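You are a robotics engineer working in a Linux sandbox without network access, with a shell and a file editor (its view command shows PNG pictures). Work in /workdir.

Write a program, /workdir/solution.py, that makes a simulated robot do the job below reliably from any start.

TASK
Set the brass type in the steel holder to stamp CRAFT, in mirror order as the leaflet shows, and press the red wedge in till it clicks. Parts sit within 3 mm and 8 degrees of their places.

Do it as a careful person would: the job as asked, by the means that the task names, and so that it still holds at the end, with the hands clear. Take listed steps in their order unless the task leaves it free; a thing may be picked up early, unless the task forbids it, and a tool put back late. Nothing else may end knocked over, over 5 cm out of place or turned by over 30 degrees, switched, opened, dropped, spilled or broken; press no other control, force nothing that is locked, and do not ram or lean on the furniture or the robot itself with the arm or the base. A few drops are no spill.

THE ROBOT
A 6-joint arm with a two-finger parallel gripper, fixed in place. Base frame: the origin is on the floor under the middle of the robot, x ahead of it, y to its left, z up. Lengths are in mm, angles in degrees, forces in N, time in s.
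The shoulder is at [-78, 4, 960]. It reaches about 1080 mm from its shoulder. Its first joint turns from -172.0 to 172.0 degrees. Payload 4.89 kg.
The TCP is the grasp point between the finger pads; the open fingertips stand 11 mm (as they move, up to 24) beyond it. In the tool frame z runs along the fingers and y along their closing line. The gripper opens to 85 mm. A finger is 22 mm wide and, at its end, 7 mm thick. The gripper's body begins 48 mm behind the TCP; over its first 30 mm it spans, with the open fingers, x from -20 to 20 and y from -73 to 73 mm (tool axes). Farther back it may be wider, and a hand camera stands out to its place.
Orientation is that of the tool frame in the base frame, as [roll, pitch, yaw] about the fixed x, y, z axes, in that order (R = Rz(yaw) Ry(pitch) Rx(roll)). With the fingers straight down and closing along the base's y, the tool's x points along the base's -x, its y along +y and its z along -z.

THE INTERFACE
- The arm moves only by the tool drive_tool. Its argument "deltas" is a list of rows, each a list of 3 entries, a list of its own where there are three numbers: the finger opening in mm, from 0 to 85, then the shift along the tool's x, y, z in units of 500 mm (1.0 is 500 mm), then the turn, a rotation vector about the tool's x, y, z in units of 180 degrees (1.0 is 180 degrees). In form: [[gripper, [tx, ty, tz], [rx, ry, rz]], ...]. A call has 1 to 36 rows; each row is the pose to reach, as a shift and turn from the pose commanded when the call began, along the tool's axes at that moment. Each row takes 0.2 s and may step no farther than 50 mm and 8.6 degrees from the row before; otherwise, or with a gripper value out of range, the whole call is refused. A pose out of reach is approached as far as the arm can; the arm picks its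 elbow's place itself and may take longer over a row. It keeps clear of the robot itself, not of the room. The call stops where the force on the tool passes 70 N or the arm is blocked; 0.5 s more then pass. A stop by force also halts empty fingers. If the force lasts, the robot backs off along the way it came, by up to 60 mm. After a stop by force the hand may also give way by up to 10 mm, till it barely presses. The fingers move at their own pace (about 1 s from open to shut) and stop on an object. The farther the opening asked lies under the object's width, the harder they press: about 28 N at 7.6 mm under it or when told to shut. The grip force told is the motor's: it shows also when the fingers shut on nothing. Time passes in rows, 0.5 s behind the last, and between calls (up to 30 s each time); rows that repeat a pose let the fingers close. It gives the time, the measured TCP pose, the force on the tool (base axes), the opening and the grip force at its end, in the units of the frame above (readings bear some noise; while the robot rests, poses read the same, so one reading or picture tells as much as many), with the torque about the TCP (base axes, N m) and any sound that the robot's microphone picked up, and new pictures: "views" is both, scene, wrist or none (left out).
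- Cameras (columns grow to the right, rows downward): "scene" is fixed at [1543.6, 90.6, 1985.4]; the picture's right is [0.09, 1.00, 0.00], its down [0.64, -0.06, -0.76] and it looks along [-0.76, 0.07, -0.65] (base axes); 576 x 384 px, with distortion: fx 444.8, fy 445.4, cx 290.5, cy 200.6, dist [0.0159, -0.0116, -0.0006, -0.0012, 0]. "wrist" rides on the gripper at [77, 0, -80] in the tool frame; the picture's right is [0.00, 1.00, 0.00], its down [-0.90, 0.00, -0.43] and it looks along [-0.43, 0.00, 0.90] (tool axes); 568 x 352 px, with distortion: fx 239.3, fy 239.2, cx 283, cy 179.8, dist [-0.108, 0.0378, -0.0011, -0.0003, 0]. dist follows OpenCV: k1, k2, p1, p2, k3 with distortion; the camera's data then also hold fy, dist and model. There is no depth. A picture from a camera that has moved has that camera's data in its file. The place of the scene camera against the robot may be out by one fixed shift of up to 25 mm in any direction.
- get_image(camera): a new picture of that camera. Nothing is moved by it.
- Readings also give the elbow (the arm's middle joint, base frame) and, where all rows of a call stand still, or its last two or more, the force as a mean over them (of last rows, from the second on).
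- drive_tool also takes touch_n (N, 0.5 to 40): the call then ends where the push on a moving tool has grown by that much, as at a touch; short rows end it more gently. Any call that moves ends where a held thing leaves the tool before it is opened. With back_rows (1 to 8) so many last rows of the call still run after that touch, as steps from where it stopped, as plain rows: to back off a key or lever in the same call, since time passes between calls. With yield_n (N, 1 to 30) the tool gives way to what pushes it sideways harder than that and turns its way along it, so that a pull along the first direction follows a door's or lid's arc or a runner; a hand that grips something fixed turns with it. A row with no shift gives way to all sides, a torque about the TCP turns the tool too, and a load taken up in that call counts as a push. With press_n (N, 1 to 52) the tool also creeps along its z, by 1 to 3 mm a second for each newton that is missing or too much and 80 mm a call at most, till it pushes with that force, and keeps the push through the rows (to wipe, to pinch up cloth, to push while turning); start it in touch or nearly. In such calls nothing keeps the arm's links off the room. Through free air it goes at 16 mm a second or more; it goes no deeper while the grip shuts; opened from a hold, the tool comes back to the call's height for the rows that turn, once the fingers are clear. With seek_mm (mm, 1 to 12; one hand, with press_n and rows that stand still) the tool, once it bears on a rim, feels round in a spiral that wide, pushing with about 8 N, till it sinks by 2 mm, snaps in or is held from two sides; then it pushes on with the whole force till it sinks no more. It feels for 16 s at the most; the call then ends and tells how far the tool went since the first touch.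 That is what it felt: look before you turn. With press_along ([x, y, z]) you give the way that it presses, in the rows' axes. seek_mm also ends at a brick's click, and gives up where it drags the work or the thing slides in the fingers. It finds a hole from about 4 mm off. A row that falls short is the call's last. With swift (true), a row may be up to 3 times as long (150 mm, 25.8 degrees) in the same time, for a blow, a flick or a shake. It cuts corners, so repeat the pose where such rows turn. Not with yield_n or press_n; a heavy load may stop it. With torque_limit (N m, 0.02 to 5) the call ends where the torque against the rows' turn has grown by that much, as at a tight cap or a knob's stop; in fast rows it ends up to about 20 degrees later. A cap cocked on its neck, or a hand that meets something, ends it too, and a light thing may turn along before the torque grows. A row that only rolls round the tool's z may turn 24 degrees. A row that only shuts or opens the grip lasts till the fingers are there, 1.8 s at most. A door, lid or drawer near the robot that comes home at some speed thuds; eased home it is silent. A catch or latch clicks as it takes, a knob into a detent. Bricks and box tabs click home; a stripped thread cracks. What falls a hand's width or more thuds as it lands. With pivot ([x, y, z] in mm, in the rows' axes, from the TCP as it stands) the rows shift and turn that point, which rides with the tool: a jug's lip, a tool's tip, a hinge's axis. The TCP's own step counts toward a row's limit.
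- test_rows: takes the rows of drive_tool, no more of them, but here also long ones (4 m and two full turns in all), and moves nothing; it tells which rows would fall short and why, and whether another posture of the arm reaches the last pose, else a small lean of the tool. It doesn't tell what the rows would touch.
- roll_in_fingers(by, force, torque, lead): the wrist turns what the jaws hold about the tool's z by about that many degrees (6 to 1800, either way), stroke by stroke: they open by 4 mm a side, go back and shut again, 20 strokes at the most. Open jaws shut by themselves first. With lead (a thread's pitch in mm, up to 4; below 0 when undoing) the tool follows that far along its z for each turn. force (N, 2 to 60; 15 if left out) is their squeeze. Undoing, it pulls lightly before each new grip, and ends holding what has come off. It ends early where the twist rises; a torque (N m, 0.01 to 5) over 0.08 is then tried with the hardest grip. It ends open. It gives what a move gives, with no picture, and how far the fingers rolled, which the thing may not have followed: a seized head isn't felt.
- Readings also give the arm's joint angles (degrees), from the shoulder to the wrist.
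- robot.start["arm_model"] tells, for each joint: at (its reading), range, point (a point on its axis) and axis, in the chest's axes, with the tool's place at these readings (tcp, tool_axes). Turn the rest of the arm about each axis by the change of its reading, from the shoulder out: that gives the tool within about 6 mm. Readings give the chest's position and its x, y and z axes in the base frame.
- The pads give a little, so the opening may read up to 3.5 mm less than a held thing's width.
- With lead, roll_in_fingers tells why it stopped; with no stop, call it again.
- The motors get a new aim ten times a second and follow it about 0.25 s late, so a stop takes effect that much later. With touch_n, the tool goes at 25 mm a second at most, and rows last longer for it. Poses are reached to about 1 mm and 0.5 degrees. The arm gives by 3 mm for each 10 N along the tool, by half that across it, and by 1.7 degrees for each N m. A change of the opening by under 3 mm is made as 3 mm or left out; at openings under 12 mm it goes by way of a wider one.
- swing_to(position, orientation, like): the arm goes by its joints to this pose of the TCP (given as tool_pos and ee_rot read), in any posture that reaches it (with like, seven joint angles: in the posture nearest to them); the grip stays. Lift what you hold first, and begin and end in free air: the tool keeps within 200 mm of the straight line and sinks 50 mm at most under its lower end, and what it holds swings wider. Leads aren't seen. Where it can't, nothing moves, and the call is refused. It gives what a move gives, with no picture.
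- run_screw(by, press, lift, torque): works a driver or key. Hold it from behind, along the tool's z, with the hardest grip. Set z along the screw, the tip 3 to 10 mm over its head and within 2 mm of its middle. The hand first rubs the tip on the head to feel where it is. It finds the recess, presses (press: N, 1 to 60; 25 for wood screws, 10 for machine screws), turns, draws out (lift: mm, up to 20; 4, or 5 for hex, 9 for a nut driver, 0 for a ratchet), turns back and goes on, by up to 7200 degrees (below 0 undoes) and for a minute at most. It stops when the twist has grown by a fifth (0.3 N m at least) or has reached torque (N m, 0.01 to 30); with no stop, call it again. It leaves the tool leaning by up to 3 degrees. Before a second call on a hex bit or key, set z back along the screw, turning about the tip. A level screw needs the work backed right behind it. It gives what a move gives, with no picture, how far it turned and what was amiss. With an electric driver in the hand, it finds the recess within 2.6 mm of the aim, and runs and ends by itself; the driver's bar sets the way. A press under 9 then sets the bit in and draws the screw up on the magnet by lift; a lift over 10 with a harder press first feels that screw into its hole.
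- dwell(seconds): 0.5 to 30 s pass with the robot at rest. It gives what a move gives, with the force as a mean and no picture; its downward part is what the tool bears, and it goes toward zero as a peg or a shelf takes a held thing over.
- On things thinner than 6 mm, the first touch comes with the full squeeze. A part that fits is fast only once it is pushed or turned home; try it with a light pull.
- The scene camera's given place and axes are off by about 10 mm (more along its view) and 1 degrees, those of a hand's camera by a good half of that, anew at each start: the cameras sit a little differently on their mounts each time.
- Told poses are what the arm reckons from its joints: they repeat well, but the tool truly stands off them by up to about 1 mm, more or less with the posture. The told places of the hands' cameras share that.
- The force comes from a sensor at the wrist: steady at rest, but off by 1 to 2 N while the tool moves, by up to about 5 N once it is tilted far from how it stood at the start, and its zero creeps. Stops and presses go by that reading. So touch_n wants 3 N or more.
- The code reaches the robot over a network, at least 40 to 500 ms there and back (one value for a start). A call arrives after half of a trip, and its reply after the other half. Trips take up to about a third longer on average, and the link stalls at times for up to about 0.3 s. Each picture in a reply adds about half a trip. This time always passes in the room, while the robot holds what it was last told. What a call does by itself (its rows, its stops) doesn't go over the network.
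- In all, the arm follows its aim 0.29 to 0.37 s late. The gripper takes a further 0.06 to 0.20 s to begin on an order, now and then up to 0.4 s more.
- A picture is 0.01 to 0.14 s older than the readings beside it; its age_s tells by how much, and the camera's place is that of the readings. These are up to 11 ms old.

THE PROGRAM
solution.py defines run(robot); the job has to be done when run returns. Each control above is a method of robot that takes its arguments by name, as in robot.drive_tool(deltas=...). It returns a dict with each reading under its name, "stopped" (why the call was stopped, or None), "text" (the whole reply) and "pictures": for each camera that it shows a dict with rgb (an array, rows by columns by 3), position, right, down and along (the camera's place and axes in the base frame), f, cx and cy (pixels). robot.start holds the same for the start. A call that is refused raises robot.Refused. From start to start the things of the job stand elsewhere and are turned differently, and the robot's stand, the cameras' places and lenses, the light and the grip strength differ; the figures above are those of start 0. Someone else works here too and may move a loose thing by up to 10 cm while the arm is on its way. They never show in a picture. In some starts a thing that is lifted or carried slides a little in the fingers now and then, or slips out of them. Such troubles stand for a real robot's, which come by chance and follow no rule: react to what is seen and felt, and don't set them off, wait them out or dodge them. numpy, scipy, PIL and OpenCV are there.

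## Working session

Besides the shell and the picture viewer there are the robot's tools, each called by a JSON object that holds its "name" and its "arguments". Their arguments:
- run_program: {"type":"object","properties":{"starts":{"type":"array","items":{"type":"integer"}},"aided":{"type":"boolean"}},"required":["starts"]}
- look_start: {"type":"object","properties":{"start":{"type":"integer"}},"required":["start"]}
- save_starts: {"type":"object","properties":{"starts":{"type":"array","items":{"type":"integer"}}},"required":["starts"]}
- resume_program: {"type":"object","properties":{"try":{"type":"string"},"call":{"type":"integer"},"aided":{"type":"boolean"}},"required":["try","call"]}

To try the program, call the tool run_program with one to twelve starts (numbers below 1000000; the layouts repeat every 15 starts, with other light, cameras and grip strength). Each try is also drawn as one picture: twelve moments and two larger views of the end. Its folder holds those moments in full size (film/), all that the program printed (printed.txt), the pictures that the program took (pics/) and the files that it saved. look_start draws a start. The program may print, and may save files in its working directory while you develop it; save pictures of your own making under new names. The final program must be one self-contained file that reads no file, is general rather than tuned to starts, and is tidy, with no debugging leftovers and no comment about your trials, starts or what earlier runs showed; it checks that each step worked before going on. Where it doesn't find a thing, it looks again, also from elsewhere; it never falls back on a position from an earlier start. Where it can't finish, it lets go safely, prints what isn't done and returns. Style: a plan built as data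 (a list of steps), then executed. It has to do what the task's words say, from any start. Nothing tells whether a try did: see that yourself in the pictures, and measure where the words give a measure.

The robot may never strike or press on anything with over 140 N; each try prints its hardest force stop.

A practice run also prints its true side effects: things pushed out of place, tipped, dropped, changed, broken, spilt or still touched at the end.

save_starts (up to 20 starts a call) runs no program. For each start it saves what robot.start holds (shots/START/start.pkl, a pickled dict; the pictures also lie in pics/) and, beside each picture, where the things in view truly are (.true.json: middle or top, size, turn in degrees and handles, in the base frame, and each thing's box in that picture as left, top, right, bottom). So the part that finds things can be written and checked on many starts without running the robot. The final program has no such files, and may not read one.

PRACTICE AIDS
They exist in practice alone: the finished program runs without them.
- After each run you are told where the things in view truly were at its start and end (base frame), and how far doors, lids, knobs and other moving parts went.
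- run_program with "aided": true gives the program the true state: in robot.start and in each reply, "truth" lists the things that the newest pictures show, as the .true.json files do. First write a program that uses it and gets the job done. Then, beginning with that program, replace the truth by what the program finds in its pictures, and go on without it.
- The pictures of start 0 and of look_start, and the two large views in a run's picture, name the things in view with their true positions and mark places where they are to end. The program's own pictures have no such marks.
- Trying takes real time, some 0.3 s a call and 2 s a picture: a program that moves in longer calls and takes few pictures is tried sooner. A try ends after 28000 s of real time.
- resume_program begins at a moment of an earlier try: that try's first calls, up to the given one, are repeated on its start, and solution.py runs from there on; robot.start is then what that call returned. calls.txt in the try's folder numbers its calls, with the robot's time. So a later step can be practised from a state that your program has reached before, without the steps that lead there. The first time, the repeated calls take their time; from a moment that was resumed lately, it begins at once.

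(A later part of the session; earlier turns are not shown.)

```bash
cd /workdir; cat dev/40_relief.py dev/50_pilot.py dev/51_eye.py
```

```text
# ---------------------------------------------------------------- the bench

USUAL_HEIGHT = 750.0    # only to aim the first pictures; the bench's own height is measured
LEVELS = np.array([7, 10, 13, 16, 20, 25, 30, 36, 45, 55, 70, 90, 120, 160, 210, 270, 400])


def relief(left, right):
    """Points on the edges that two pictures, taken side by side at one height, both show."""
    baseline, focal = right.eye - left.eye, left.focal[0]
    u, v = np.meshgrid(np.arange(-480.0, 260), np.arange(-340.0, 340))
    rays = place(turn(z=heading(baseline)), np.stack([u / focal, v / focal, -np.ones_like(u)], -1))
    images, masks = [], []
    for view in (left, right):
        pixels = view.project(view.eye + rays)
        images.append(np.uint8(15 * sample(view.shine, pixels)))
        masks.append(cv2.erode(sample(view.shown(), pixels), np.ones((13, 13))) > 0.5)
    matcher = cv2.StereoSGBM_create(16, 192, 7, 400, 3000, disp12MaxDiff=1, uniquenessRatio=15,
                                    speckleWindowSize=150, speckleRange=1)
    disparity = matcher.compute(*images) / 16
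    edge = cv2.blur(np.abs(cv2.Sobel(np.float32(images[0]), -1, 1, 0)) / 8, (3, 3)) > 3.5
    rows, columns = np.nonzero(edge & masks[0] & (disparity > 16))
    disparity = disparity[rows, columns]
    columns_right = np.int32(np.round(columns - disparity))
    windows = [np.lib.stride_tricks.sliding_window_view(np.pad(image, 5), (11, 11)) for image in images]
    a, b = (np.float32(w[rows, c]).reshape(-1, 121) for w, c in zip(windows, (columns, columns_right)))
    a, b = a - a.mean(1, keepdims=True), b - b.mean(1, keepdims=True)
    alike = (a * b).sum(1) > 0.8 * np.sqrt((a * a).sum(1) * (b * b).sum(1))
    points = left.eye + rays[rows, columns] * (focal * norm(baseline) / disparity)[:, None]
    return points[alike & masks[1][rows, columns_right]]


def likely_areas(view, arm):
    """Where the scene camera sees clusters of brass and red specks on a plain top within reach, best first."""
    ground = cv2.medianBlur(np.uint8(view.rgb), 15).astype(np.float32)
    shade = (view.rgb + 5) / (ground + 5)
    plain = cv2.blur(np.float32(np.abs(shade - 1).max(-1) < 0.15), (21, 21)) > 0.62
    speck = (shade[..., 2] < 0.55) & (shade[..., 0] > 1.45 * shade[..., 2]) & plain & (ground[..., 1] > 70)
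    _, _, stats, pixels = cv2.connectedComponentsWithStats(np.uint8(speck))
    small = (stats[:, cv2.CC_STAT_AREA] >= 5) & (stats[:, 2:4].max(1) < 16)
    points = view.ground(np.r_[pixels[small], [view.centre]], USUAL_HEIGHT)[:-1]
    points = [point for point in points if abs(arm.outward(point)[0]) < 130 and 400 < arm.outward(point)[1] < 1080]
    areas = []
    while points:
        cluster = max(([p for p in points if norm(p - point) < 280] for point in points), key=len)
        if len(cluster) > 1:
            areas.append((np.min(cluster, 0) + np.max(cluster, 0)) / 2)
        points = [p for p in points if norm(p - np.mean(cluster, 0)) > 330]
    return areas


class Bench:
    """What stands on the bench: the holder and the loose parts as blocks, all else as a relief."""

    def __init__(self, middle, height, points, foot):
        self.middle, self.height, self.foot = middle, height, foot
        self.grid = Grid(middle, 600, 2.0)
        self.parts = {name: Part(name) for name in [*STROKES, WEDGE]}
        self.holder = None
        self.seated = []
        self.firm = []
        self.points = points[(points[:, 2] > height - 20) & (points[:, 2] < height + 320)]
        self.chart()

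    def chart(self):
        """Works out how far each cell is from what rises above each level. Tall things may rise on, out of sight."""
        points = self.points - self.height * UP
        tall = points[points[:, 2] > 70][::5]
        away = (tall - self.foot) * [1, 1, 0]
        rising = away / np.linalg.norm(away, axis=1, keepdims=True) + 1.6 * UP
        points = np.concatenate([points] + [tall + step * rising for step in range(10, 200, 5)])
        column, row = np.round(self.grid.index(points)).T
        cells = (self.grid.count,) * 2, [(-0.5, self.grid.count - 0.5)] * 2
        total, count = (np.histogram2d(row, column, *cells, weights=w)[0] for w in (points[:, 2], None))
        tops = np.where(count > 1, total / np.maximum(count, 1), 0)
        aside = [cv2.distanceTransform(np.uint8(tops <= level), cv2.DIST_L2, 5) for level in LEVELS[:-1]]
        self.aside = np.minimum(np.stack(aside, -1), 100) * self.grid.cell

    def adopt(self, pose, size):
        """Takes a newly found block out of the relief, and notes that there is bench under it."""
        self.points = self.points[block_distance(pose, size, self.points) > 8]
        self.firm.append(pose[:2, 3])

    def move_holder(self, pose):
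        for part in self.seated:
            part.pose = pose @ inverse(self.holder) @ part.pose
        self.holder = pose

    def blocks(self, without=None):
        parts = [part for part in self.parts.values() if part.pose is not None and part is not without]
        holder = [] if self.holder is None else [(self.holder @ shift(z=-HOLDER[2] / 2), HOLDER)]
        return [(part.pose, part.size) for part in parts] + holder

    def screens(self, without=None):
        """The corners of the loose parts, a little enlarged, to blank them in a picture."""
        return [place(part.pose, corners(-part.size / 2 - 1.5, part.size / 2 + 1.5))
                for part in self.parts.values() if part.pose is not None and part is not without]

    def on_holder(self, point):
        return self.holder is not None and (np.abs(place(inverse(self.holder), point)[:2]) < HOLDER[:2] / 2).all()

    def rim(self, point):
        """The height below which a part at this point is hidden."""
        return self.holder[2, 3] if self.on_holder(point) else 0.0

    def lateral(self, points):
        column, row = np.clip(np.round(self.grid.index(points)), 0, self.grid.count - 1).astype(int).T
        return self.aside[row, column]

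    def is_print(self, point):
        """Whether what seems to lie at this point is a picture on something tall, such as the leaflet."""
        return self.lateral(point)[np.searchsorted(LEVELS, 45)] < 12

    def room(self, points, without=None):
        """How far each point is from the nearest thing on the bench."""
        lateral = self.lateral(points)
        above = np.maximum(points[:, 2:] - self.height - LEVELS[1:], 0)
        room = np.sqrt(((lateral + np.minimum(lateral, 2)) ** 2 + above ** 2).min(1))
        return np.min([room] + [block_distance(*block, points) for block in self.blocks(without)], 0)

    def spots(self, part):
        """Clear places between the things, where there is sure to be bench."""
        hull = cv2.convexHull(np.float32(self.firm))
        points = Grid(self.middle, 450, 15.0).points(self.height + 5).reshape(-1, 3)
        points = points[[cv2.pointPolygonTest(hull, point[:2].tolist(), True) > 8 for point in points]]
        cost = (-np.minimum(self.room(points, part), 70) + 0.08 * np.linalg.norm(points - part.pose[:3, 3], axis=1)
                + 0.1 * np.abs(np.linalg.norm((points - self.foot)[:, :2], axis=1) - 730))
        chosen = []
        for point in points[np.argsort(cost)]:
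            if len(chosen) < 8 and self.room(point[None], part)[0] > 26 and all(norm(point - c) > 40 for c in chosen):
                chosen.append(point)
        return chosen


def block_distance(pose, size, points):
    return np.linalg.norm(np.maximum(np.abs((points - pose[:3, 3]) @ pose[:3, :3]) - size / 2, 0), axis=1)


# ---------------------------------------------------------------- moving among the things

HOUSING = 66.0          # the radius of the wrist's housings
CROSSING = 42.0         # the hand and its load cross the bench above this height
HOVER = 55.0


@functools.lru_cache(maxsize=None)
def hand_points(gap):
    """Points on the hand in the tool frame, and the room that each wants beyond that of the fingers."""
    fingers = np.concatenate([lattice(block, (3, 4, 2)) for block in finger_blocks(gap)])
    body = [42 * bearing(angle) + z * UP for angle in range(0, 360, 20) for z in range(-78, -200, -17)]
    bulk = np.r_[body, lattice(corners((55, -22, -110), (100, 22, -66)), (4, 4, 4))]
    return np.r_[fingers, bulk], np.r_[np.zeros(len(fingers)), np.full(len(bulk), 5.0)]


class Pilot:
    """Moves the hand, and the part that it holds, clear of the things on the bench."""

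    def __init__(self, arm):
        self.arm = arm
        self.bench = None
        self.held = None
        self.grasp = None
        self.failures = []

    @property
    def load(self):
        """The pose of the held part."""
        return self.arm.pose @ inverse(self.grasp.pose)

    def clearance(self, pose, gap, part=None, crossing=False):
        """The least room round the hand at a pose. The part that it is to take or to carry is no obstacle."""
        points, extra = hand_points(round(gap))
        load = place(inverse(self.grasp.pose), lattice(part.box, (4, 4, 4))) if crossing and part else np.zeros((0, 3))
        points = np.r_[place(pose, np.r_[points, load]), self.arm.posture(pose)[4]]
        extra = np.r_[extra, np.zeros(len(load)), [HOUSING] * 3]
        above = points[:, 2] - extra - self.bench.height - crossing * CROSSING
        return min((self.bench.room(points, part) - extra).min(), 4 * above.min())

    def cost(self, pose, gap, part):
        """How awkward it is to work at a pose; infinite where the hand can't get there."""
        if not self.arm.reaches(pose):
            return np.inf
        clearance = self.clearance(pose, gap, part)
        if clearance < 1:
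            return np.inf
        _, bend, swivel, roll, _ = self.arm.posture(pose)
        failed = sum(norm(pose[:3, 3] - other[:3, 3]) < 8 and norm(rotvec(inverse(pose) @ other)) < 20
                     for other in self.failures)
        return (0.12 * max(0, 35 - bend) + 0.04 * max(0, abs(swivel - 90) - 30) + 0.02 * max(0, abs(roll) - 110)
                + 0.06 * max(0, 13 - clearance) ** 2 + 5 * failed)

    def raised(self, pose, lift):
        return self.arm.within_reach(shift(z=max(lift, 0)) @ pose, min(self.arm.posture(pose)[1], 14))

    def route(self, goal, gaps):
        """The corners of the lowest clear way up, over and down to the goal."""
        arm, start = self.arm, self.arm.aim
        for least, top in itertools.product((6, 1), np.arange(min(start[2, 3], goal[2, 3]), self.bench.height + 330, 12)):
            ends = [self.raised(pose, top - pose[2, 3]) for pose in (start, goal)]
            plumb = [arm.within_reach(shift(*pose[:3, 3]) @ hanging(yaw_and_swing(pose)[0]), 20) for pose in ends]
            for way in (ends, [ends[0], *plumb, ends[1]]):
                poses = itertools.chain(way[:1], *(arm.line(a, b, 10) for a, b in zip(way, way[1:])))
                if all(arm.reaches(pose, 8) and self.clearance(pose, gap, self.held, True) >= least
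                       for pose in poses for gap in gaps):
                    return way
        raise Trouble("there is no clear way")

    def travel(self, goal, opening=None):
        opening = None if self.held else opening
        way = self.route(goal, {round(self.arm.gap), round(self.arm.gap if opening is None else opening)})
        self.go(way[0])
        for pose in way[1:]:
            self.go(pose, opening)
        self.go(goal)

    def go(self, goal, opening=None):
        """A straight move through free air."""
        step = inverse(self.arm.aim) @ goal
        if norm(step[:3, 3]) + norm(rotvec(step)) > 0.05 or opening not in (None, self.arm.opening):
            self.check(self.arm.move(goal, 30 if self.held else ROW_MM, opening))

    def approach(self, goal):
        """A slow straight move that ends at a touch."""
        for _ in range(2):
            stop = self.arm.follow(self.arm.line(self.arm.aim, goal, 5), touch_n=6.0)
            if not stop:
                break
            self.check()
        else:
            self.failures.append(goal)
        self.check(stop)

    def settle(self, goal):
        """Takes out the arm's small error of place."""
        error = goal[:3, 3] - self.arm.pose[:3, 3]
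        if 0.3 < norm(error) < 4:
            self.go(shift(*error) @ self.arm.aim)

    def feel(self, way, force=4.0, stride=1.2):
        touched = self.arm.feel(way, force, stride)
        self.check()
        return touched

    def rise(self, lift=HOVER):
        self.go(self.raised(self.arm.aim, lift))

    def check(self, stop=None):
        """Raises Trouble where the held part is gone or the arm has stopped short."""
        if self.held and (self.arm.gap < self.grasp.width - 5 or "left the tool" in self.arm.reply["text"]):
            part, self.held = self.held, None
            part.pose, part.sure = part.resting(self.arm.pose @ inverse(self.grasp.pose), self.bench.height), False
            raise Trouble(f"{part.name} slipped out of the fingers")
        if stop:
            raise Trouble(stop)


# ---------------------------------------------------------------- finding the things

CALIBRATION_VIEWS = [(-135, 0, 150, 0), (-45, 20, 150, 0), (45, 0, 150, 0), (135, 20, 150, 0),
                     (90, -15, 200, 20), (0, 0, 220, 15), (-90, -15, 200, 20)]


def middle_of(parts):
    return np.mean([part.pose[:3, 3] for part in parts], 0)


def views_of(pairs):
    return list(dict.fromkeys(itertools.chain(*pairs)))


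class Eye:
    """Keeps the model of the bench up to date with the camera on the hand."""

    def __init__(self, robot, pilot):
        self.robot, self.pilot, self.arm = robot, pilot, pilot.arm
        self.lens = inverse(self.arm.pose) @ View(robot.start["pictures"]["wrist"]).told
        self.mount = np.zeros(6)

    @property
    def bench(self):
        return self.pilot.bench

    def snap(self):
        view = View(self.robot.get_image(camera="wrist")["pictures"]["wrist"], self.mount, gap=self.arm.gap)
        view.tool = self.arm.pose = view.told @ inverse(self.lens)
        if self.pilot.held:
            self.pilot.held.pose = self.pilot.load
        return view

    def look(self, target, yaw=None, lean=0, distance=170, high=10, play=30):
        """A picture of a point, so many degrees above the middle, from about this side; None if there is no such place."""
        if yaw is None:
            yaw, play = yaw_and_swing(self.arm.aim)[0], 180
        gap = self.arm.gap if self.pilot.held else OPEN
        changes = itertools.product(range(-play, play + 1, 15), (0, -12, 12, -24, 24), (0, 40))
        for spin, tip, back in sorted(changes, key=lambda change: np.abs(change) @ (1, 3, 2)):
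            hand = hanging(yaw + spin, lean + tip)
            camera = hand @ self.lens @ turn(x=high)
            pose = shift(*(target - (distance + back) * camera[:3, 2] - camera[:3, 3])) @ hand
            if self.arm.reaches(pose, 20) and self.pilot.clearance(pose, gap, self.pilot.held, True) > 8:
                self.pilot.travel(pose, OPEN)
                return self.snap()
        return None

    def overviews(self, point):
        """Sets of pictures from higher up: first round a point, then round all the bench."""
        inward = self.arm.outward(self.bench.middle)[0] + 180
        ring = [self.bench.middle + 150 * bearing(inward + angle) for angle in range(45, 360, 90)]
        for targets in ([point], ring):
            views = [self.look(target, inward + side, 10, 260, 8, 60) for side in (70, -70) for target in targets]
            yield [view for view in views if view]

    # The first survey

    def survey(self):
        """Finds the bench with the type on it, measures the camera's place, and notes where everything lies."""
        areas = likely_areas(View(self.robot.get_image(camera="scene")["pictures"]["scene"]), self.arm)
        azimuth = self.arm.outward(tool_pose(self.robot.start)[:3, 3])[0]
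        around = [self.arm.foot * [1, 1, 0] + 750 * bearing(azimuth + side) + USUAL_HEIGHT * UP for side in (0, 40, -40)]
        for area in areas[:1] + around + areas[1:]:
            pairs = self.sweep(area)
            letters = self.chart(pairs, [], area) if pairs else []
            if 0 < len(letters) < 4:
                pairs += self.sweep(middle_of(letters))
                letters = self.chart(pairs, [], middle_of(letters))
            if len(letters) > 1:
                break
        else:
            raise Trouble("the type is not to be seen")
        close, height = self.calibrate(letters)
        self.chart(pairs, close, middle_of(letters), height)
        views = views_of(pairs)
        self.locate_holder(views)
        wedge = self.bench.parts[WEDGE]
        for point in self.leads(wedge, views, self.bench.middle)[:1]:
            wedge.pose = shift(*point) @ turn(y=90)

    def sweep(self, area):
        """Pairs of pictures from high up, to both sides of a point. The camera leads, to see what lies ahead."""
        azimuth, radius = self.arm.outward(area)
        middle = self.arm.foot * [1, 1, 0] + np.clip(radius, 600, 740) * bearing(azimuth) + (USUAL_HEIGHT + 250) * UP
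        self.pilot.go(self.arm.within_reach(shift(z=max(0, middle[2] - self.arm.aim[2, 3])) @ self.arm.aim, 25), 0)
        while abs(spin := azimuth - self.arm.outward(self.arm.aim[:3, 3])[0]) > 45:
            self.pilot.go(shift(*self.arm.foot) @ turn(z=30 * np.sign(spin)) @ shift(*-self.arm.foot) @ self.arm.aim)
        pairs = []
        for side in (90, -90):
            views, tall = [], np.zeros((0, 3))
            for offset in (-40, 40, 120, 200):
                station = middle + offset * bearing(azimuth + side)
                pose = self.arm.within_reach(shift(*station) @ hanging(azimuth + side, 10), 25)
                if not self.arm.reaches(pose) or (np.linalg.norm((tall - station)[:, :2], axis=1) < 110).sum() > 100:
                    break
                self.pilot.go(pose)
                views.append(self.snap())
                if len(views) > 1:
                    points = relief(*views[-2:])
                    tall = points[points[:, 2] > middle[2] - 60]
            pairs += zip(views, views[1:])
        return pairs

    def chart(self, pairs, close, middle, height=None):
        """Builds the model of the bench from the pictures. Returns the letters of the word that they show."""
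        points, views = np.concatenate([relief(*pair) for pair in pairs]), views_of(pairs) + close
        if height is None:
            near = np.exp(-((points - middle)[:, :2] ** 2).sum(1) / 170 ** 2)
            counts, heights = np.histogram(points[:, 2], USUAL_HEIGHT + np.arange(-200, 150, 4), weights=near)
            height = heights[ndimage.gaussian_filter1d(np.float32(counts), 2).argmax()]
        self.pilot.bench = bench = Bench(np.r_[middle[:2], height], height, points, self.arm.foot)
        seen = [(view, *fit) for view in views for fit in find_letters(view, height + TYPE_HEIGHT)
                if not bench.is_print(fit[1][:3, 3])]
        for _, letter, near, _ in seen:
            same = [(view, pose, match) for view, name, pose, match in seen
                    if name == letter and norm((pose - near)[:3, 3]) < 35]
            pose, miss = triangulate(same)
            if len(same) > 1 and miss < 18 and abs(pose[2, 3] - height) < 50:
                part = bench.parts[letter]
                part.sure = miss < 5 and abs(part.foot(pose) - height) < 5
                part.pose = part.resting(pose, height) if part.sure else pose
                bench.adopt(part.pose, part.size)
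        bench.chart()
        return [bench.parts[letter] for letter in WORD if bench.parts[letter].pose is not None]

    def calibrate(self, letters):
        """Looks at the letters from all round and fits the camera's place. Returns the views and the bench's height."""
        for part in sorted(letters, key=lambda part: abs(self.arm.outward(part.pose[:3, 3])[1] - 680)):
            face = (part.pose @ FACE)[:3, 3]
            inward = self.arm.outward(face)[0] + 180
            views = [view for yaw, *stance in CALIBRATION_VIEWS if (view := self.look(face, inward + yaw, *stance))]
            height, scatter = face[2], np.inf
            for least in (0.78, 0.86):
                sightings = [(view, letter, view.project((pose @ FACE)[:3, 3])) for view in views
                             for letter, pose, _ in find_letters(view, height, least=least)
                             if letter in WORD and not self.bench.is_print(pose[:3, 3])]
                if len(views) >= 5 and len(sightings) >= 10:
                    height, scatter = fit_mount(sightings, height)
            if scatter < 0.7:
                return views, height - TYPE_HEIGHT
            self.mount[:] = 0
        raise Trouble("the pictures of the type do not agree")

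    # The holder

    def locate_holder(self, views=()):
        """Measures the holder where it was, else wherever these or wider pictures show something like it."""
        bench, old = self.bench, self.bench.holder
        if old is not None and self.measure_holder(old):
            return
        for views in itertools.chain([views], self.overviews(bench.middle if old is None else old[:3, 3])):
            for pose in find_holders(views, bench.height + HOLDER[2], Grid(bench.middle, 400, 2.0)) if views else []:
                backwards = old is not None and pose[:3, 0] @ old[:3, 0] < 0
                if not bench.is_print(pose[:3, 3]) and self.measure_holder(pose @ turn(z=180 * backwards)):
                    return
        raise Trouble("the holder is not to be seen")

    def measure_holder(self, pose):
        """Looks at the holder near this pose from both ends and notes its place. Returns whether it is there."""
        views = [self.look(pose[:3, 3], heading(pose[:3, 0]) + end, 0, 175, 12) for end in (0, 180)]
        views = [view for view in views if view] or [self.look(pose[:3, 3])]
        if views[0] is None:
            return False
        pose, share = fit_holder(views, pose, self.bench.screens())
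        if share > 0.5:
            self.bench.move_holder(pose)
            self.bench.adopt(pose @ shift(z=-HOLDER[2] / 2), HOLDER)
            self.bench.chart()
        return share > 0.5

    def confirm_holder(self, view):
        """Whether a picture shows the holder in its place. Its long edges, which show best, are fitted anew."""
        pose, share = fit_holder([view], self.bench.holder, self.bench.screens(), (3, 2, 1.25), (0, 2, 0, 0, 0, 2))
        if share > 0.42:
            self.bench.move_holder(pose)
        return share > 0.42

    # The loose parts

    def leads(self, part, views, near):
        """Points where the pictures show something like the part, the likeliest first."""
        bench, points = self.bench, []
        for view in views:
            points += [(point, 1) for point in blobs(view, part, bench.height + 10, bench.screens(part))]
            if part.name != WEDGE:
                points += [(pose[:3, 3], 4) for rise in (0, 18)
                           for letter, pose, _ in find_letters(view, bench.height + TYPE_HEIGHT + rise) if letter == part.name]
        points = [(point, weight) for point, weight in points if norm(point - bench.middle) < 500 and not bench.is_print(point)]
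        ranks = [norm(point - near) - 60 * min(4, sum(w for p, w in points if norm(p - point) < 20)) for point, _ in points]
        chosen = []
        for k in np.argsort(ranks):
            if all(norm(points[k][0] - point) > 25 for point in chosen):
                chosen.append(points[k][0])
        return chosen

    def locate(self, part):
        """Finds out where and how the part lies: where it was, else wherever wider pictures lead."""
        last = self.bench.middle if part.pose is None else part.pose[:3, 3]
        if part.pose is not None and self.examine(part, last):
            return
        for views in self.overviews(np.r_[last[:2], self.bench.height]):
            for view in views:
                self.refresh(view, part)
            if any(self.examine(part, point) for point in self.leads(part, views, last)[:4]):
                return
        raise Trouble(f"{part.name} is not to be seen")

    def examine(self, part, point):
        """Looks for the part near a point, from several sides, and notes its pose. Returns whether it is there."""
        bench, glyphs, patches, yaw = self.bench, [], [], None
        for spin in (0, 120, -120):
            view = self.look(point) if yaw is None else self.look(point, yaw + spin, play=45)
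            if view is None:
                continue
            if yaw is None:
                yaw = yaw_and_swing(view.tool)[0]
            fits = [fit for rise in (0, 18) if part.name != WEDGE
                    for fit in find_letters(view, bench.height + TYPE_HEIGHT + rise, point, 50, 0.78) if fit[0] == part.name]
            near = [p for p in blobs(view, part, point[2], bench.screens(part)) if norm(p - point) < 45]
            if fits:
                glyphs.append((view, *max(fits, key=lambda fit: fit[2])[1:]))
            if near:
                patches.append((view, min(near, key=lambda p: norm(p - point))))
            if not glyphs and not patches:
                return False
            point = glyphs[-1][1][:3, 3] if glyphs else patches[-1][1]
        pose = self.read_glyph(part, glyphs) if len(glyphs) > 1 else None
        if pose is None and len(patches) > 1:
            pose = self.read_outline(part, *map(list, zip(*patches)))
        if pose is None:
            return False
        part.pose, part.sure = part.steadied(pose, bench.height), True
        bench.adopt(part.pose, part.size)
        bench.chart()
        return True

    def read_glyph(self, part, glyphs):
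        """The pose of a letter whose glyph shows in several pictures, or None."""
        pose, miss = triangulate(glyphs)
        pose, match = fit_letter([view for view, _, _ in glyphs], part.name, pose, FREE)
        return pose if miss < 4 and match > 0.85 else None

    def read_outline(self, part, views, points):
        """The pose of a part from its outline in these pictures and in low ones of its sides, or None."""
        middle, miss = crossing(views, points)
        if miss > 10 or not -5 < middle[2] - self.bench.height < 70:
            return None
        hidden = self.bench.screens(part), self.bench.rim(middle)
        part.pose = guess_pose(views, part, middle, *hidden)[0][0]
        sides = [self.look(part.pose[:3, 3], heading((part.pose @ quarter)[:3, 0]), -18, 125, 0, 15)
                 for quarter in part.quarters(part.pose)]
        views += [view for view in sides if view]
        for pose, misfit in guess_pose(views, part, part.pose[:3, 3], *hidden):
            if misfit < 0.2 and not part.shows_glyph(pose):
                return pose
            if misfit < 0.2:
                pose, match = max((fit_letter(views, part.name, pose @ turn(z=yaw), FREE) for yaw in range(0, 360, 90)),
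                                  key=lambda fit: fit[1])
                if match > 0.75:
                    return pose
        return None

    def refit(self, part, view, pose, slack=LEVEL, yaw=0.0):
        """The part's pose in a picture, near the expected one, or None if it isn't there."""
        if part.shows_glyph(pose):
            pose, match = fit_letter([view], part.name, pose, slack, yaw)
            return pose if match > 0.8 else None
        hidden = () if part is self.pilot.held else (self.bench.screens(part), self.bench.rim(pose[:3, 3]))
        pose, misfit = fit_outline([outline_misfit(view, part, pose[:3, 3], *hidden)], pose, slack, yaw)
        return pose if misfit < 0.2 else None

    def refresh(self, view, without=None):
        """Notes the loose parts that a picture shows away from where they were."""
        bench = self.bench
        found = [(bench.parts[letter], pose) for letter, pose, _ in find_letters(view, bench.height + TYPE_HEIGHT, least=0.9)]
        wedge = bench.parts[WEDGE]
        if wedge.pose is not None and view.sees(wedge.pose[:3, 3]):
            last = wedge.pose[:3, 3]
            points = sorted(blobs(view, wedge, last[2]), key=lambda point: norm(point - last))
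            found += [(wedge, shift(*(point - last)) @ wedge.pose) for point in points[:1] if norm(point - last) < 130]
        for part, pose in found:
            moved = part.pose is None or norm((pose - part.pose)[:2, 3]) > 22
            if moved and part not in (without, self.pilot.held, *bench.seated) and not bench.is_print(pose[:3, 3]):
                part.pose, part.sure = pose, False
```

```bash
cd /workdir; cat dev/52_hand.py dev/53_job.py
```

```text
# ---------------------------------------------------------------- taking hold and letting go

LEANS = (0, 7, -7, 14, -14, 22, -22)
STEEP_LEANS = (30, -30, 38, -38, 46, -46, 55, -55)
TIPPINGS = ((-30, 60), (60, -30))
SPREAD = 12.0           # how much wider than a part the fingers open
REGRASP = 9.0           # the cost of setting a part down and taking it anew


@dataclass
class Grasp:
    pose: np.ndarray    # of the tool, in the part's frame
    width: float
    cost: float
    lean: float         # of the tool when it sets the part down


def make_grasp(part, quarter, lean, ahead, lift, lean_down):
    """Fingers on two sides of a part, their lowest corner lift above its foot, their tips ahead of its middle."""
    length, width, height = np.abs(quarter[:3, :3].T) @ part.size
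    tips = shift(ahead, 0, lift - height / 2 + PAD * abs(np.sin(np.radians(lean)))) @ hanging(0, lean)
    side = place(inverse(tips), lattice(corners((-length / 2, 0, -height / 2), (length / 2, 0, height / 2)), (12, 1, 12)))
    covered = length * height * np.mean((np.abs(side[:, 0]) < PAD) & (side[:, 2] < 0))
    cost = 0.1 * min(abs(lean), 30) + 0.03 * max(0, 150 - covered) + 0.2 * max(0, 22 - width)
    return Grasp(quarter @ tips @ shift(z=-fingertip(width)), width, cost, lean_down)


def setting_grasps(part):
    """Grasps of an upright part that keep the fingers above the holder and behind the part's leading face."""
    lift = SLOT_DEPTH + (6.0 if part.name == WEDGE else 1.5)
    grasps = []
    for side, lean in itertools.product((1, -1), LEANS):
        slope = max(0, -side * np.tan(np.radians(lean))) * (TYPE_HEIGHT - lift)
        ahead = side * (part.size[0] / 2 - 1.5 - PAD * np.cos(np.radians(lean)) - slope)
        grasps.append(make_grasp(part, turn(z=90 - 90 * side), lean, ahead, lift, lean))
    return grasps


def carrying_grasps(part, pose):
    return [make_grasp(part, quarter, lean, ahead, share * np.abs(quarter[:3, 2]) @ part.size, lean)
            for quarter in part.quarters(pose) for lean in (*LEANS, *STEEP_LEANS)
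            for ahead in (0, 5, -5) for share in (0.25, 0.55)]


def tipping_grasps(part, pose):
    """Grasps from which a quarter turn about the fingers' closing line brings the part's top further up."""
    grasps = []
    for quarter, (lean, lean_down), lift in itertools.product(part.quarters(pose), TIPPINGS, (2.5, 6.0)):
        half = np.abs(quarter[:3, 0]) @ part.size / 2
        rising = -np.sign(lean)
        if rising * quarter[2, 0] > quarter[2, 2] + 0.5:
            ahead = rising * max(0, 2.5 + PAD * abs(np.sin(np.radians(lean_down))) - half)
            grasps.append(make_grasp(part, quarter, lean, ahead, lift, lean_down))
    return grasps


class Hand:
    """Picks parts up the right way round, setting them down in between where one grasp won't do."""

    def __init__(self, pilot, eye):
        self.pilot, self.eye, self.arm = pilot, eye, pilot.arm

    @property
    def bench(self):
        return self.pilot.bench

    def ranked(self, part, pose, grasps):
        """The grasps that can be made with the part at this pose, each with its cost, the best first."""
        costs = [grasp.cost + self.pilot.cost(pose @ grasp.pose, grasp.width + SPREAD, part) for grasp in grasps]
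        return [(costs[k], grasps[k]) for k in np.argsort(costs)
                if costs[k] < np.inf and self.pilot.clearance(pose @ grasps[k].pose, grasps[k].width, part) > 0.5]

    def fitting(self, part, goals):
        """The best grasps with which the part can be brought to all these poses. The wedge goes in either way round."""
        grasps = []
        for grasp in setting_grasps(part):
            cost = grasp.cost + max(self.pilot.cost(goal @ grasp.pose, grasp.width + SPREAD, part) for goal in goals)
            if cost < np.inf:
                grasps.append(replace(grasp, cost=cost))
        if not grasps:
            raise Trouble(f"the place of {part.name} is out of reach")
        return sorted(grasps, key=lambda grasp: grasp.cost)[:8]

    def direct(self, part, pose, fitting):
        """The cost, the grasp and the part's pose for taking it straight to the holder."""
        turns = (0, 180) if part.name == WEDGE else (0,)
        options = [(cost, grasp, pose @ turn(z=yaw)) for yaw in turns if tilt(pose) < 25
                   for cost, grasp in self.ranked(part, pose @ turn(z=yaw), fitting)]
        return min(options, key=lambda option: option[0], default=(np.inf, None, pose))

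    def outlook(self, part, pose, fitting):
        """What it will still cost to get the part to the holder from this pose."""
        if tilt(pose) < 45:
            return self.direct(part, pose, fitting[:3])[0]
        ranked = self.ranked(part, pose, tipping_grasps(part, pose))
        return (REGRASP + 4) * round(tilt(pose) / 90) + (ranked[0][0] if ranked else np.inf)

    def resting_place(self, part, grasp, fitting):
        """The cost and the pose of the best place to set the part down from this grasp."""
        options = [(np.inf, None)]
        for (rank, spot), yaw in itertools.product(enumerate(self.bench.spots(part)), range(0, 360, 30)):
            pose = hanging(yaw, grasp.lean) @ inverse(grasp.pose)
            pose = part.resting(shift(*(spot - pose[:3, 3])) @ pose, self.bench.height)
            cost = 0.3 * rank + self.pilot.cost(pose @ grasp.pose, grasp.width + SPREAD, part)
            if cost < min(options, key=lambda option: option[0])[0]:
                options.append((cost + min(self.outlook(part, pose, fitting), 50), pose))
        return min(options, key=lambda option: option[0])

    def transfer(self, part, fitting):
        """The cost of the best way to set the part down elsewhere, and the grasp for it."""
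        options = [(np.inf, None)]
        for grasps in (tipping_grasps(part, part.pose), carrying_grasps(part, part.pose)):
            for cost, grasp in self.ranked(part, part.pose, grasps)[:3]:
                options.append((cost + REGRASP + self.resting_place(part, grasp, fitting)[0], grasp))
        return min(options, key=lambda option: option[0])

    def fetch(self, part, goals):
        """Ends with the part in the hand, in a grasp that suits these poses."""
        for _ in range(8):
            if not part.sure:
                self.eye.locate(part)
            fitting = self.fitting(part, goals)
            cost, grasp, part.pose = self.direct(part, part.pose, fitting)
            detour, other = self.transfer(part, fitting) if cost > REGRASP + fitting[0].cost else (np.inf, None)
            if min(cost, detour) == np.inf:
                raise Trouble(f"the fingers can't get at {part.name}")
            if cost <= detour:
                if self.pick(part, grasp):
                    return
            elif self.pick(part, other):
                self.set_aside(fitting)
        raise Trouble(f"{part.name} can't be taken the right way round")

    def pick(self, part, grasp):
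        """Lifts the part. Returns False where the pictures on the way call for a new plan."""
        pilot, opening = self.pilot, grasp.width + SPREAD
        goal = part.pose @ grasp.pose
        pilot.travel(pilot.raised(goal, HOVER), opening)
        for _ in range(3):
            view = self.eye.snap()
            self.eye.refresh(view, part)
            pose = self.eye.refit(part, view, part.pose)
            if pose is None or norm((pose - part.pose)[:3, 3]) > 5:
                pilot.failures.append(goal)
                part.sure = False
                return False
            part.pose, goal = pose, pose @ grasp.pose
            if pilot.cost(goal, opening, part) == np.inf:
                return False
            if norm((goal - self.arm.pose)[:3, 3]) < 1.2:
                break
            pilot.approach(goal)
        part.sure = False
        if not -3.5 < self.arm.grip(0) - grasp.width < 2.5:
            pilot.failures.append(goal)
            self.arm.grip(opening)
            raise Trouble(f"the fingers did not close on {part.name} as they should")
        miss = shift(*(self.arm.pose - goal)[:3, 3])
        pilot.held, pilot.grasp = part, replace(grasp, pose=inverse(part.pose) @ miss @ goal)
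        pilot.rise(CROSSING + 4)
        return True

    def check_hold(self, view):
        """Measures how the held part sits in the fingers. The wedge's outline doesn't tell how deep it sits."""
        pilot, part, yaw = self.pilot, self.pilot.held, heading(view.tool[:3, 0])
        pose = self.eye.refit(part, view, part.pose, (2, 0.5, 3, 0, 5, 0), yaw)
        if pose is not None and norm(rotvec(inverse(part.pose) @ pose)) < 7:
            slid = part.name != WEDGE and norm((pose - part.pose)[:3, 3]) > 2
            pose = self.eye.refit(part, view, part.pose, (2, 0.5, 3 * slid, 0, 0, 0), yaw)
        if pose is None or norm((pose - part.pose)[:3, 3]) > 9 or norm(rotvec(inverse(part.pose) @ pose)) > 15:
            raise Trouble(f"{part.name} has shifted in the fingers")
        part.pose, pilot.grasp = pose, replace(pilot.grasp, pose=inverse(pose) @ view.tool)

    def set_aside(self, fitting):
        """Sets the held part down on a clear piece of the bench."""
        pilot, part, grasp = self.pilot, self.pilot.held, self.pilot.grasp
        for _ in range(3):
            pose = self.resting_place(part, grasp, fitting)[1]
            if pose is None:
                raise Trouble(f"there is no place to set {part.name} down")
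            pilot.travel(pilot.raised(pose @ grasp.pose, HOVER))
            self.eye.refresh(self.eye.snap())
            clear = self.bench.room(pose[None, :3, 3], part)[0] > 22
            if clear and pilot.cost(pose @ grasp.pose, grasp.width + SPREAD, part) < np.inf:
                break
        pilot.approach(shift(z=9) @ pose @ grasp.pose)
        if not pilot.feel(-18 * UP):
            pilot.failures.append(pose @ grasp.pose)
            raise Trouble(f"{part.name} found no rest on the bench")
        self.release()

    def release(self):
        """Opens the fingers and rises clear."""
        pilot, part = self.pilot, self.pilot.held
        part.pose, part.sure, pilot.held = pilot.load, False, None
        self.arm.grip(pilot.grasp.width + SPREAD)
        pilot.approach(pilot.raised(self.arm.aim, 20))
        pilot.rise(HOVER - 20)


# ---------------------------------------------------------------- the job

END = SLOT_LENGTH / 2 - 8.2     # how far from the slot's middle the wedge stands at an end
SHOULDER = (SLOT_LENGTH + HOLDER[0]) / 4    # the middle of the top beyond the slot's end
RUN_UP = 6.0                    # a letter goes in this far short of its place and is slid home


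def seat(letter):
    """Where along the slot the middle of a letter belongs."""
    before = WORD[:WORD.index(letter)]
    return SLOT_LENGTH / 2 - sum(TYPE_WIDTH[other] for other in before) - TYPE_WIDTH[letter] / 2


class Job:
    """The steps of the plan. Each raises Trouble unless it has seen or felt that it worked."""

    def __init__(self, robot):
        self.arm = Arm(robot)
        self.pilot = Pilot(self.arm)
        self.eye = Eye(robot, self.pilot)
        self.hand = Hand(self.pilot, self.eye)
        self.done = set()
        self.locked = False

    @property
    def bench(self):
        return self.pilot.bench

    def in_slot(self, part, x, lift=0.0):
        """The pose of a part that stands in the slot at x, or so far above its floor."""
        return self.bench.holder @ shift(x, 0, part.size[2] / 2 - SLOT_DEPTH + lift)

    def slot_place(self, part, pose):
        """Where the part's foot is: along the slot, across it, and above its floor."""
        x, y, _ = place(inverse(self.bench.holder), pose[:3, 3])
        return np.array([x, y, part.foot(pose) - self.bench.holder[2, 3] + SLOT_DEPTH])

    def survey(self):
        self.eye.survey()

    def find_catch(self):
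        """Only one end of the slot has the catch for the wedge. It does not show, but the wedge stands higher on it."""
        wedge, pilot = self.bench.parts[WEDGE], self.pilot
        self.hand.fetch(wedge, [self.in_slot(wedge, side * END, 6) for side in (1, -1)])
        steps = []
        for side in (1, -1):
            self.lower(side * (END - 7))
            floor, along = self.arm.pose[2, 3], side * self.bench.holder[:3, 0]
            pilot.go(shift(z=2.5) @ self.arm.aim)
            if not pilot.feel(16 * along, 3.0, 0.6):
                raise Trouble("the wedge did not meet the slot's end")
            pilot.go(shift(*(-0.3 * along)) @ self.arm.aim)
            if not pilot.feel(-5 * UP, 3.0, 0.5):
                raise Trouble("the wedge did not meet the slot's floor")
            steps.append(self.arm.pose[2, 3] - floor)
            pilot.go(shift(*(-2 * along)) @ self.arm.aim)
            pilot.approach(pilot.raised(self.arm.aim, 14))
        if not (0.7 < max(steps) < 2.0 and abs(min(steps)) < 0.5):
            raise Trouble("the two ends of the slot could not be told apart")
        if steps[0] > steps[1]:
            self.bench.holder = self.bench.holder @ turn(z=180)

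    def put_by(self):
        if part := self.pilot.held:
            self.hand.set_aside(self.hand.fitting(part, [self.in_slot(part, 0, 30)]))

    def set_letter(self, letter):
        part, pilot = self.bench.parts[letter], self.pilot
        self.clear_slot(part)
        self.hand.fetch(part, [self.in_slot(part, seat(letter) - RUN_UP, 8)])
        self.lower(seat(letter) - RUN_UP)
        pilot.go(shift(z=1.0) @ self.arm.aim)
        if not pilot.feel((RUN_UP + 8) * self.bench.holder[:3, 0], 3.0, 0.6):
            raise Trouble(f"{letter} did not meet what it is to stand against")
        pilot.feel(-4 * UP, 3.0, 0.6)
        self.hand.release()
        self.bench.seated.append(part)
        self.check_row(self.eye.snap())

    def put_wedge(self):
        wedge, last = self.bench.parts[WEDGE], self.bench.parts[WORD[-1]]
        self.clear_slot(wedge)
        self.hand.fetch(wedge, [self.in_slot(wedge, x, 16) for x in (-END, -SHOULDER)])
        self.gauge()
        self.arm.sounds.clear()
        row_end = self.slot_place(last, last.pose)[0] - last.size[0] / 2
        self.lower((row_end - SLOT_LENGTH / 2) / 2 - 0.3)
        self.hand.release()
        self.bench.seated.append(wedge)
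        self.check_row()

    def press_wedge(self):
        pilot = self.pilot
        for force in (30.0, 40.0):
            self.hover(lambda: pilot.raised(self.pressing_pose(), 40))
            pose = self.pressing_pose()
            pilot.travel(pilot.raised(pose, 30))
            pilot.approach(shift(z=7) @ pose)
            pilot.settle(shift(z=7) @ pose)
            self.arm.slide(-(10 + 0.4 * force) * UP, 1.5, touch_n=force)
            self.locked = any(word in sound for sound in self.arm.sounds for word in ("snap", "click"))
            pilot.rise(40)
            if self.locked:
                return
            self.check_row()
        raise Trouble("the wedge did not click")

    def pressing_pose(self):
        """The shut fingertips on the middle of the wedge's head."""
        wedge, holder = self.bench.parts[WEDGE], self.bench.holder
        head = self.in_slot(wedge, -END) @ shift(z=wedge.size[2] / 2)
        options = []
        for yaw, lean in itertools.product(range(0, 360, 90), LEANS):
            pose = head @ hanging(yaw, lean) @ shift(PAD * np.sign(lean), 0, -fingertip(0))
            options.append((0.3 * abs(lean) + (yaw != 180) + self.pilot.cost(shift(z=4) @ pose, 0, wedge), pose))
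        cost, pose = min(options, key=lambda option: option[0])
        if cost == np.inf:
            raise Trouble("the wedge is out of reach")
        return pose

    def gauge(self):
        """Touches the held part down on the holder's top, to learn how deep it sits in the fingers."""
        pilot, part = self.pilot, self.pilot.held
        self.hover(lambda: pilot.raised(self.in_slot(part, -SHOULDER) @ pilot.grasp.pose, 42))
        pilot.approach(self.in_slot(part, -SHOULDER, SLOT_DEPTH + 7) @ pilot.grasp.pose)
        if not pilot.feel(-14 * UP, 3.0, 0.6):
            raise Trouble(f"{part.name} did not meet the holder's top")
        higher = SLOT_DEPTH - self.slot_place(part, pilot.load)[2]
        pilot.grasp = replace(pilot.grasp, pose=shift(z=-higher) @ pilot.grasp.pose)
        pilot.rise(20)

    def lower(self, x):
        """Lowers the held part to the floor of the slot, at x; where it lands on something, a little beside."""
        pilot, part = self.pilot, self.pilot.held
        misses = [(0, 0.9), (0, -0.9), (2, 0), (0, 1.8), (0, -1.8)]
        miss = (0, 0)
        for _ in range(6):
            self.hand.check_hold(self.hover(lambda: pilot.raised(self.in_slot(part, x) @ pilot.grasp.pose, 42)))
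            goal = self.in_slot(part, x, SLOT_DEPTH + 3) @ shift(*miss) @ pilot.grasp.pose
            pilot.go(pilot.raised(goal, 14))
            pilot.settle(pilot.raised(goal, 14))
            touched = pilot.feel(goal[:3, 3] - self.arm.pose[:3, 3], 4.0, 2.5)
            if not touched:
                pilot.settle(goal)
                touched = pilot.feel(-11 * UP, 4.0, 1.2) or pilot.feel(-9 * UP, 3.0, 0.6)
            height = self.slot_place(part, pilot.load)[2]
            if touched and height < SLOT_DEPTH / 2:
                return
            pilot.approach(pilot.raised(self.arm.aim, 14))
            if height > SLOT_DEPTH + 5:
                miss = (miss[0] - 2, miss[1])
            elif misses:
                miss = misses.pop(0)
        raise Trouble(f"{part.name} does not go into the slot")

    def hover(self, where):
        """Takes the shut hand to a place over the holder, and returns a picture that shows the holder to be there."""
        for _ in range(3):
            self.pilot.travel(where(), 0)
            view = self.eye.snap()
            if self.eye.confirm_holder(view):
                return view
            self.eye.locate_holder()
        raise Trouble("the holder does not stay put")

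    def clear_slot(self, coming):
        """Takes out whatever has got into the free part of the slot, from the wedge's end on."""
        loose = [part for part in map(self.bench.parts.get, (*WORD, WEDGE))
                 if part.pose is not None and part not in (coming, *self.bench.seated)]
        for part in sorted(loose, key=lambda part: self.slot_place(part, part.pose)[0]):
            if self.bench.on_holder(part.pose[:3, 3]):
                self.hand.fetch(part, [self.in_slot(part, 0, 30)])
                self.put_by()

    def check_row(self, view=None):
        if astray := self.review(view):
            raise Trouble(f"{astray[0].name} is not in its place")

    def review(self, view=None):
        """The first part that doesn't stand where it was set, and all after it. They are to be set anew."""
        bench, faults = self.bench, None
        for distance in (150, 170, 190):
            view = view or self.eye.look(bench.holder[:3, 3], heading(bench.holder[:3, 0]), 0, distance, 8, 105)
            if view and self.eye.confirm_holder(view):
                faults = [k for k, part in enumerate(bench.seated) if not self.stands(part, view)]
                if not faults:
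                    return []
            else:
                self.eye.locate_holder()
            view = None
        if faults is None:
            raise Trouble("the row is not to be seen")
        astray = bench.seated[faults[0]:]
        if not self.locked:
            del bench.seated[faults[0]:]
            self.done -= {step for step in PLAN if step.part in [part.name for part in astray]}
            for part in astray:
                part.sure = False
        return astray

    def stands(self, part, view):
        expected = self.in_slot(part, -END, 0.6) if part.name == WEDGE else self.in_slot(part, seat(part.name))
        pose = self.eye.refit(part, view, expected)
        if pose is not None:
            error = inverse(expected) @ pose
            if norm(error[:3, 3]) < 2.5 and norm(rotvec(error)) < 6:
                part.pose = pose
                return True
        return False

    def recover(self):
        """After a step has failed: gets the hand empty and clear, and looks the holder and the row over."""
        if self.bench is None or self.bench.holder is None:
            return
        self.withdraw()
        self.put_by()
        self.eye.locate_holder()
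        if self.bench.seated:
            self.review()

    def withdraw(self):
        lift = self.bench.height + 110 - self.arm.aim[2, 3]
        self.arm.follow(self.arm.line(self.arm.aim, self.pilot.raised(self.arm.aim, lift), 8))
        self.pilot.check()

    def let_go(self):
        """Where the job is given up: sets down what is still held, right where it is."""
        if self.pilot.held:
            self.pilot.feel((self.bench.height - self.arm.aim[2, 3]) * UP, 4.0, 2.5)
            self.hand.release()
        if self.bench:
            self.withdraw()


@dataclass(frozen=True)
class Step:
    says: str
    action: object
    arguments: tuple = ()
    part: str = None


PLAN = [
    Step("find the type, the wedge and the holder", Job.survey),
    Step("feel which end of the slot takes the wedge", Job.find_catch),
    Step("stand the wedge aside", Job.put_by),
    *[Step(f"set {letter}", Job.set_letter, (letter,), letter) for letter in WORD],
    Step("put the wedge in", Job.put_wedge, (), WEDGE),
    Step("press the wedge till it clicks", Job.press_wedge, (), WEDGE),
    Step("look the work over", Job.check_row),
]
TROUBLES = 14


def attempt(robot, says, action, *arguments):
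    """Runs an action. Returns whether it worked, and says why not."""
    try:
        action(*arguments)
    except (Trouble, robot.Refused) as trouble:
        print(f"Could not {says}: {trouble}.")
        return False
    return True


def run(robot):
    job, troubles = Job(robot), 0
    while troubles < TROUBLES and (steps := [step for step in PLAN if step not in job.done]):
        if attempt(robot, steps[0].says, steps[0].action, job, *steps[0].arguments):
            job.done.add(steps[0])
        else:
            troubles += 1
            any(attempt(robot, "free the hand", job.recover) for _ in range(3))
    undone = [step.says for step in PLAN if step not in job.done]
    if undone:
        attempt(robot, "let go", job.let_go)
    print("Not done: " + "; ".join(undone) + "." if undone else f"{WORD} is set and the wedge has clicked.")
```

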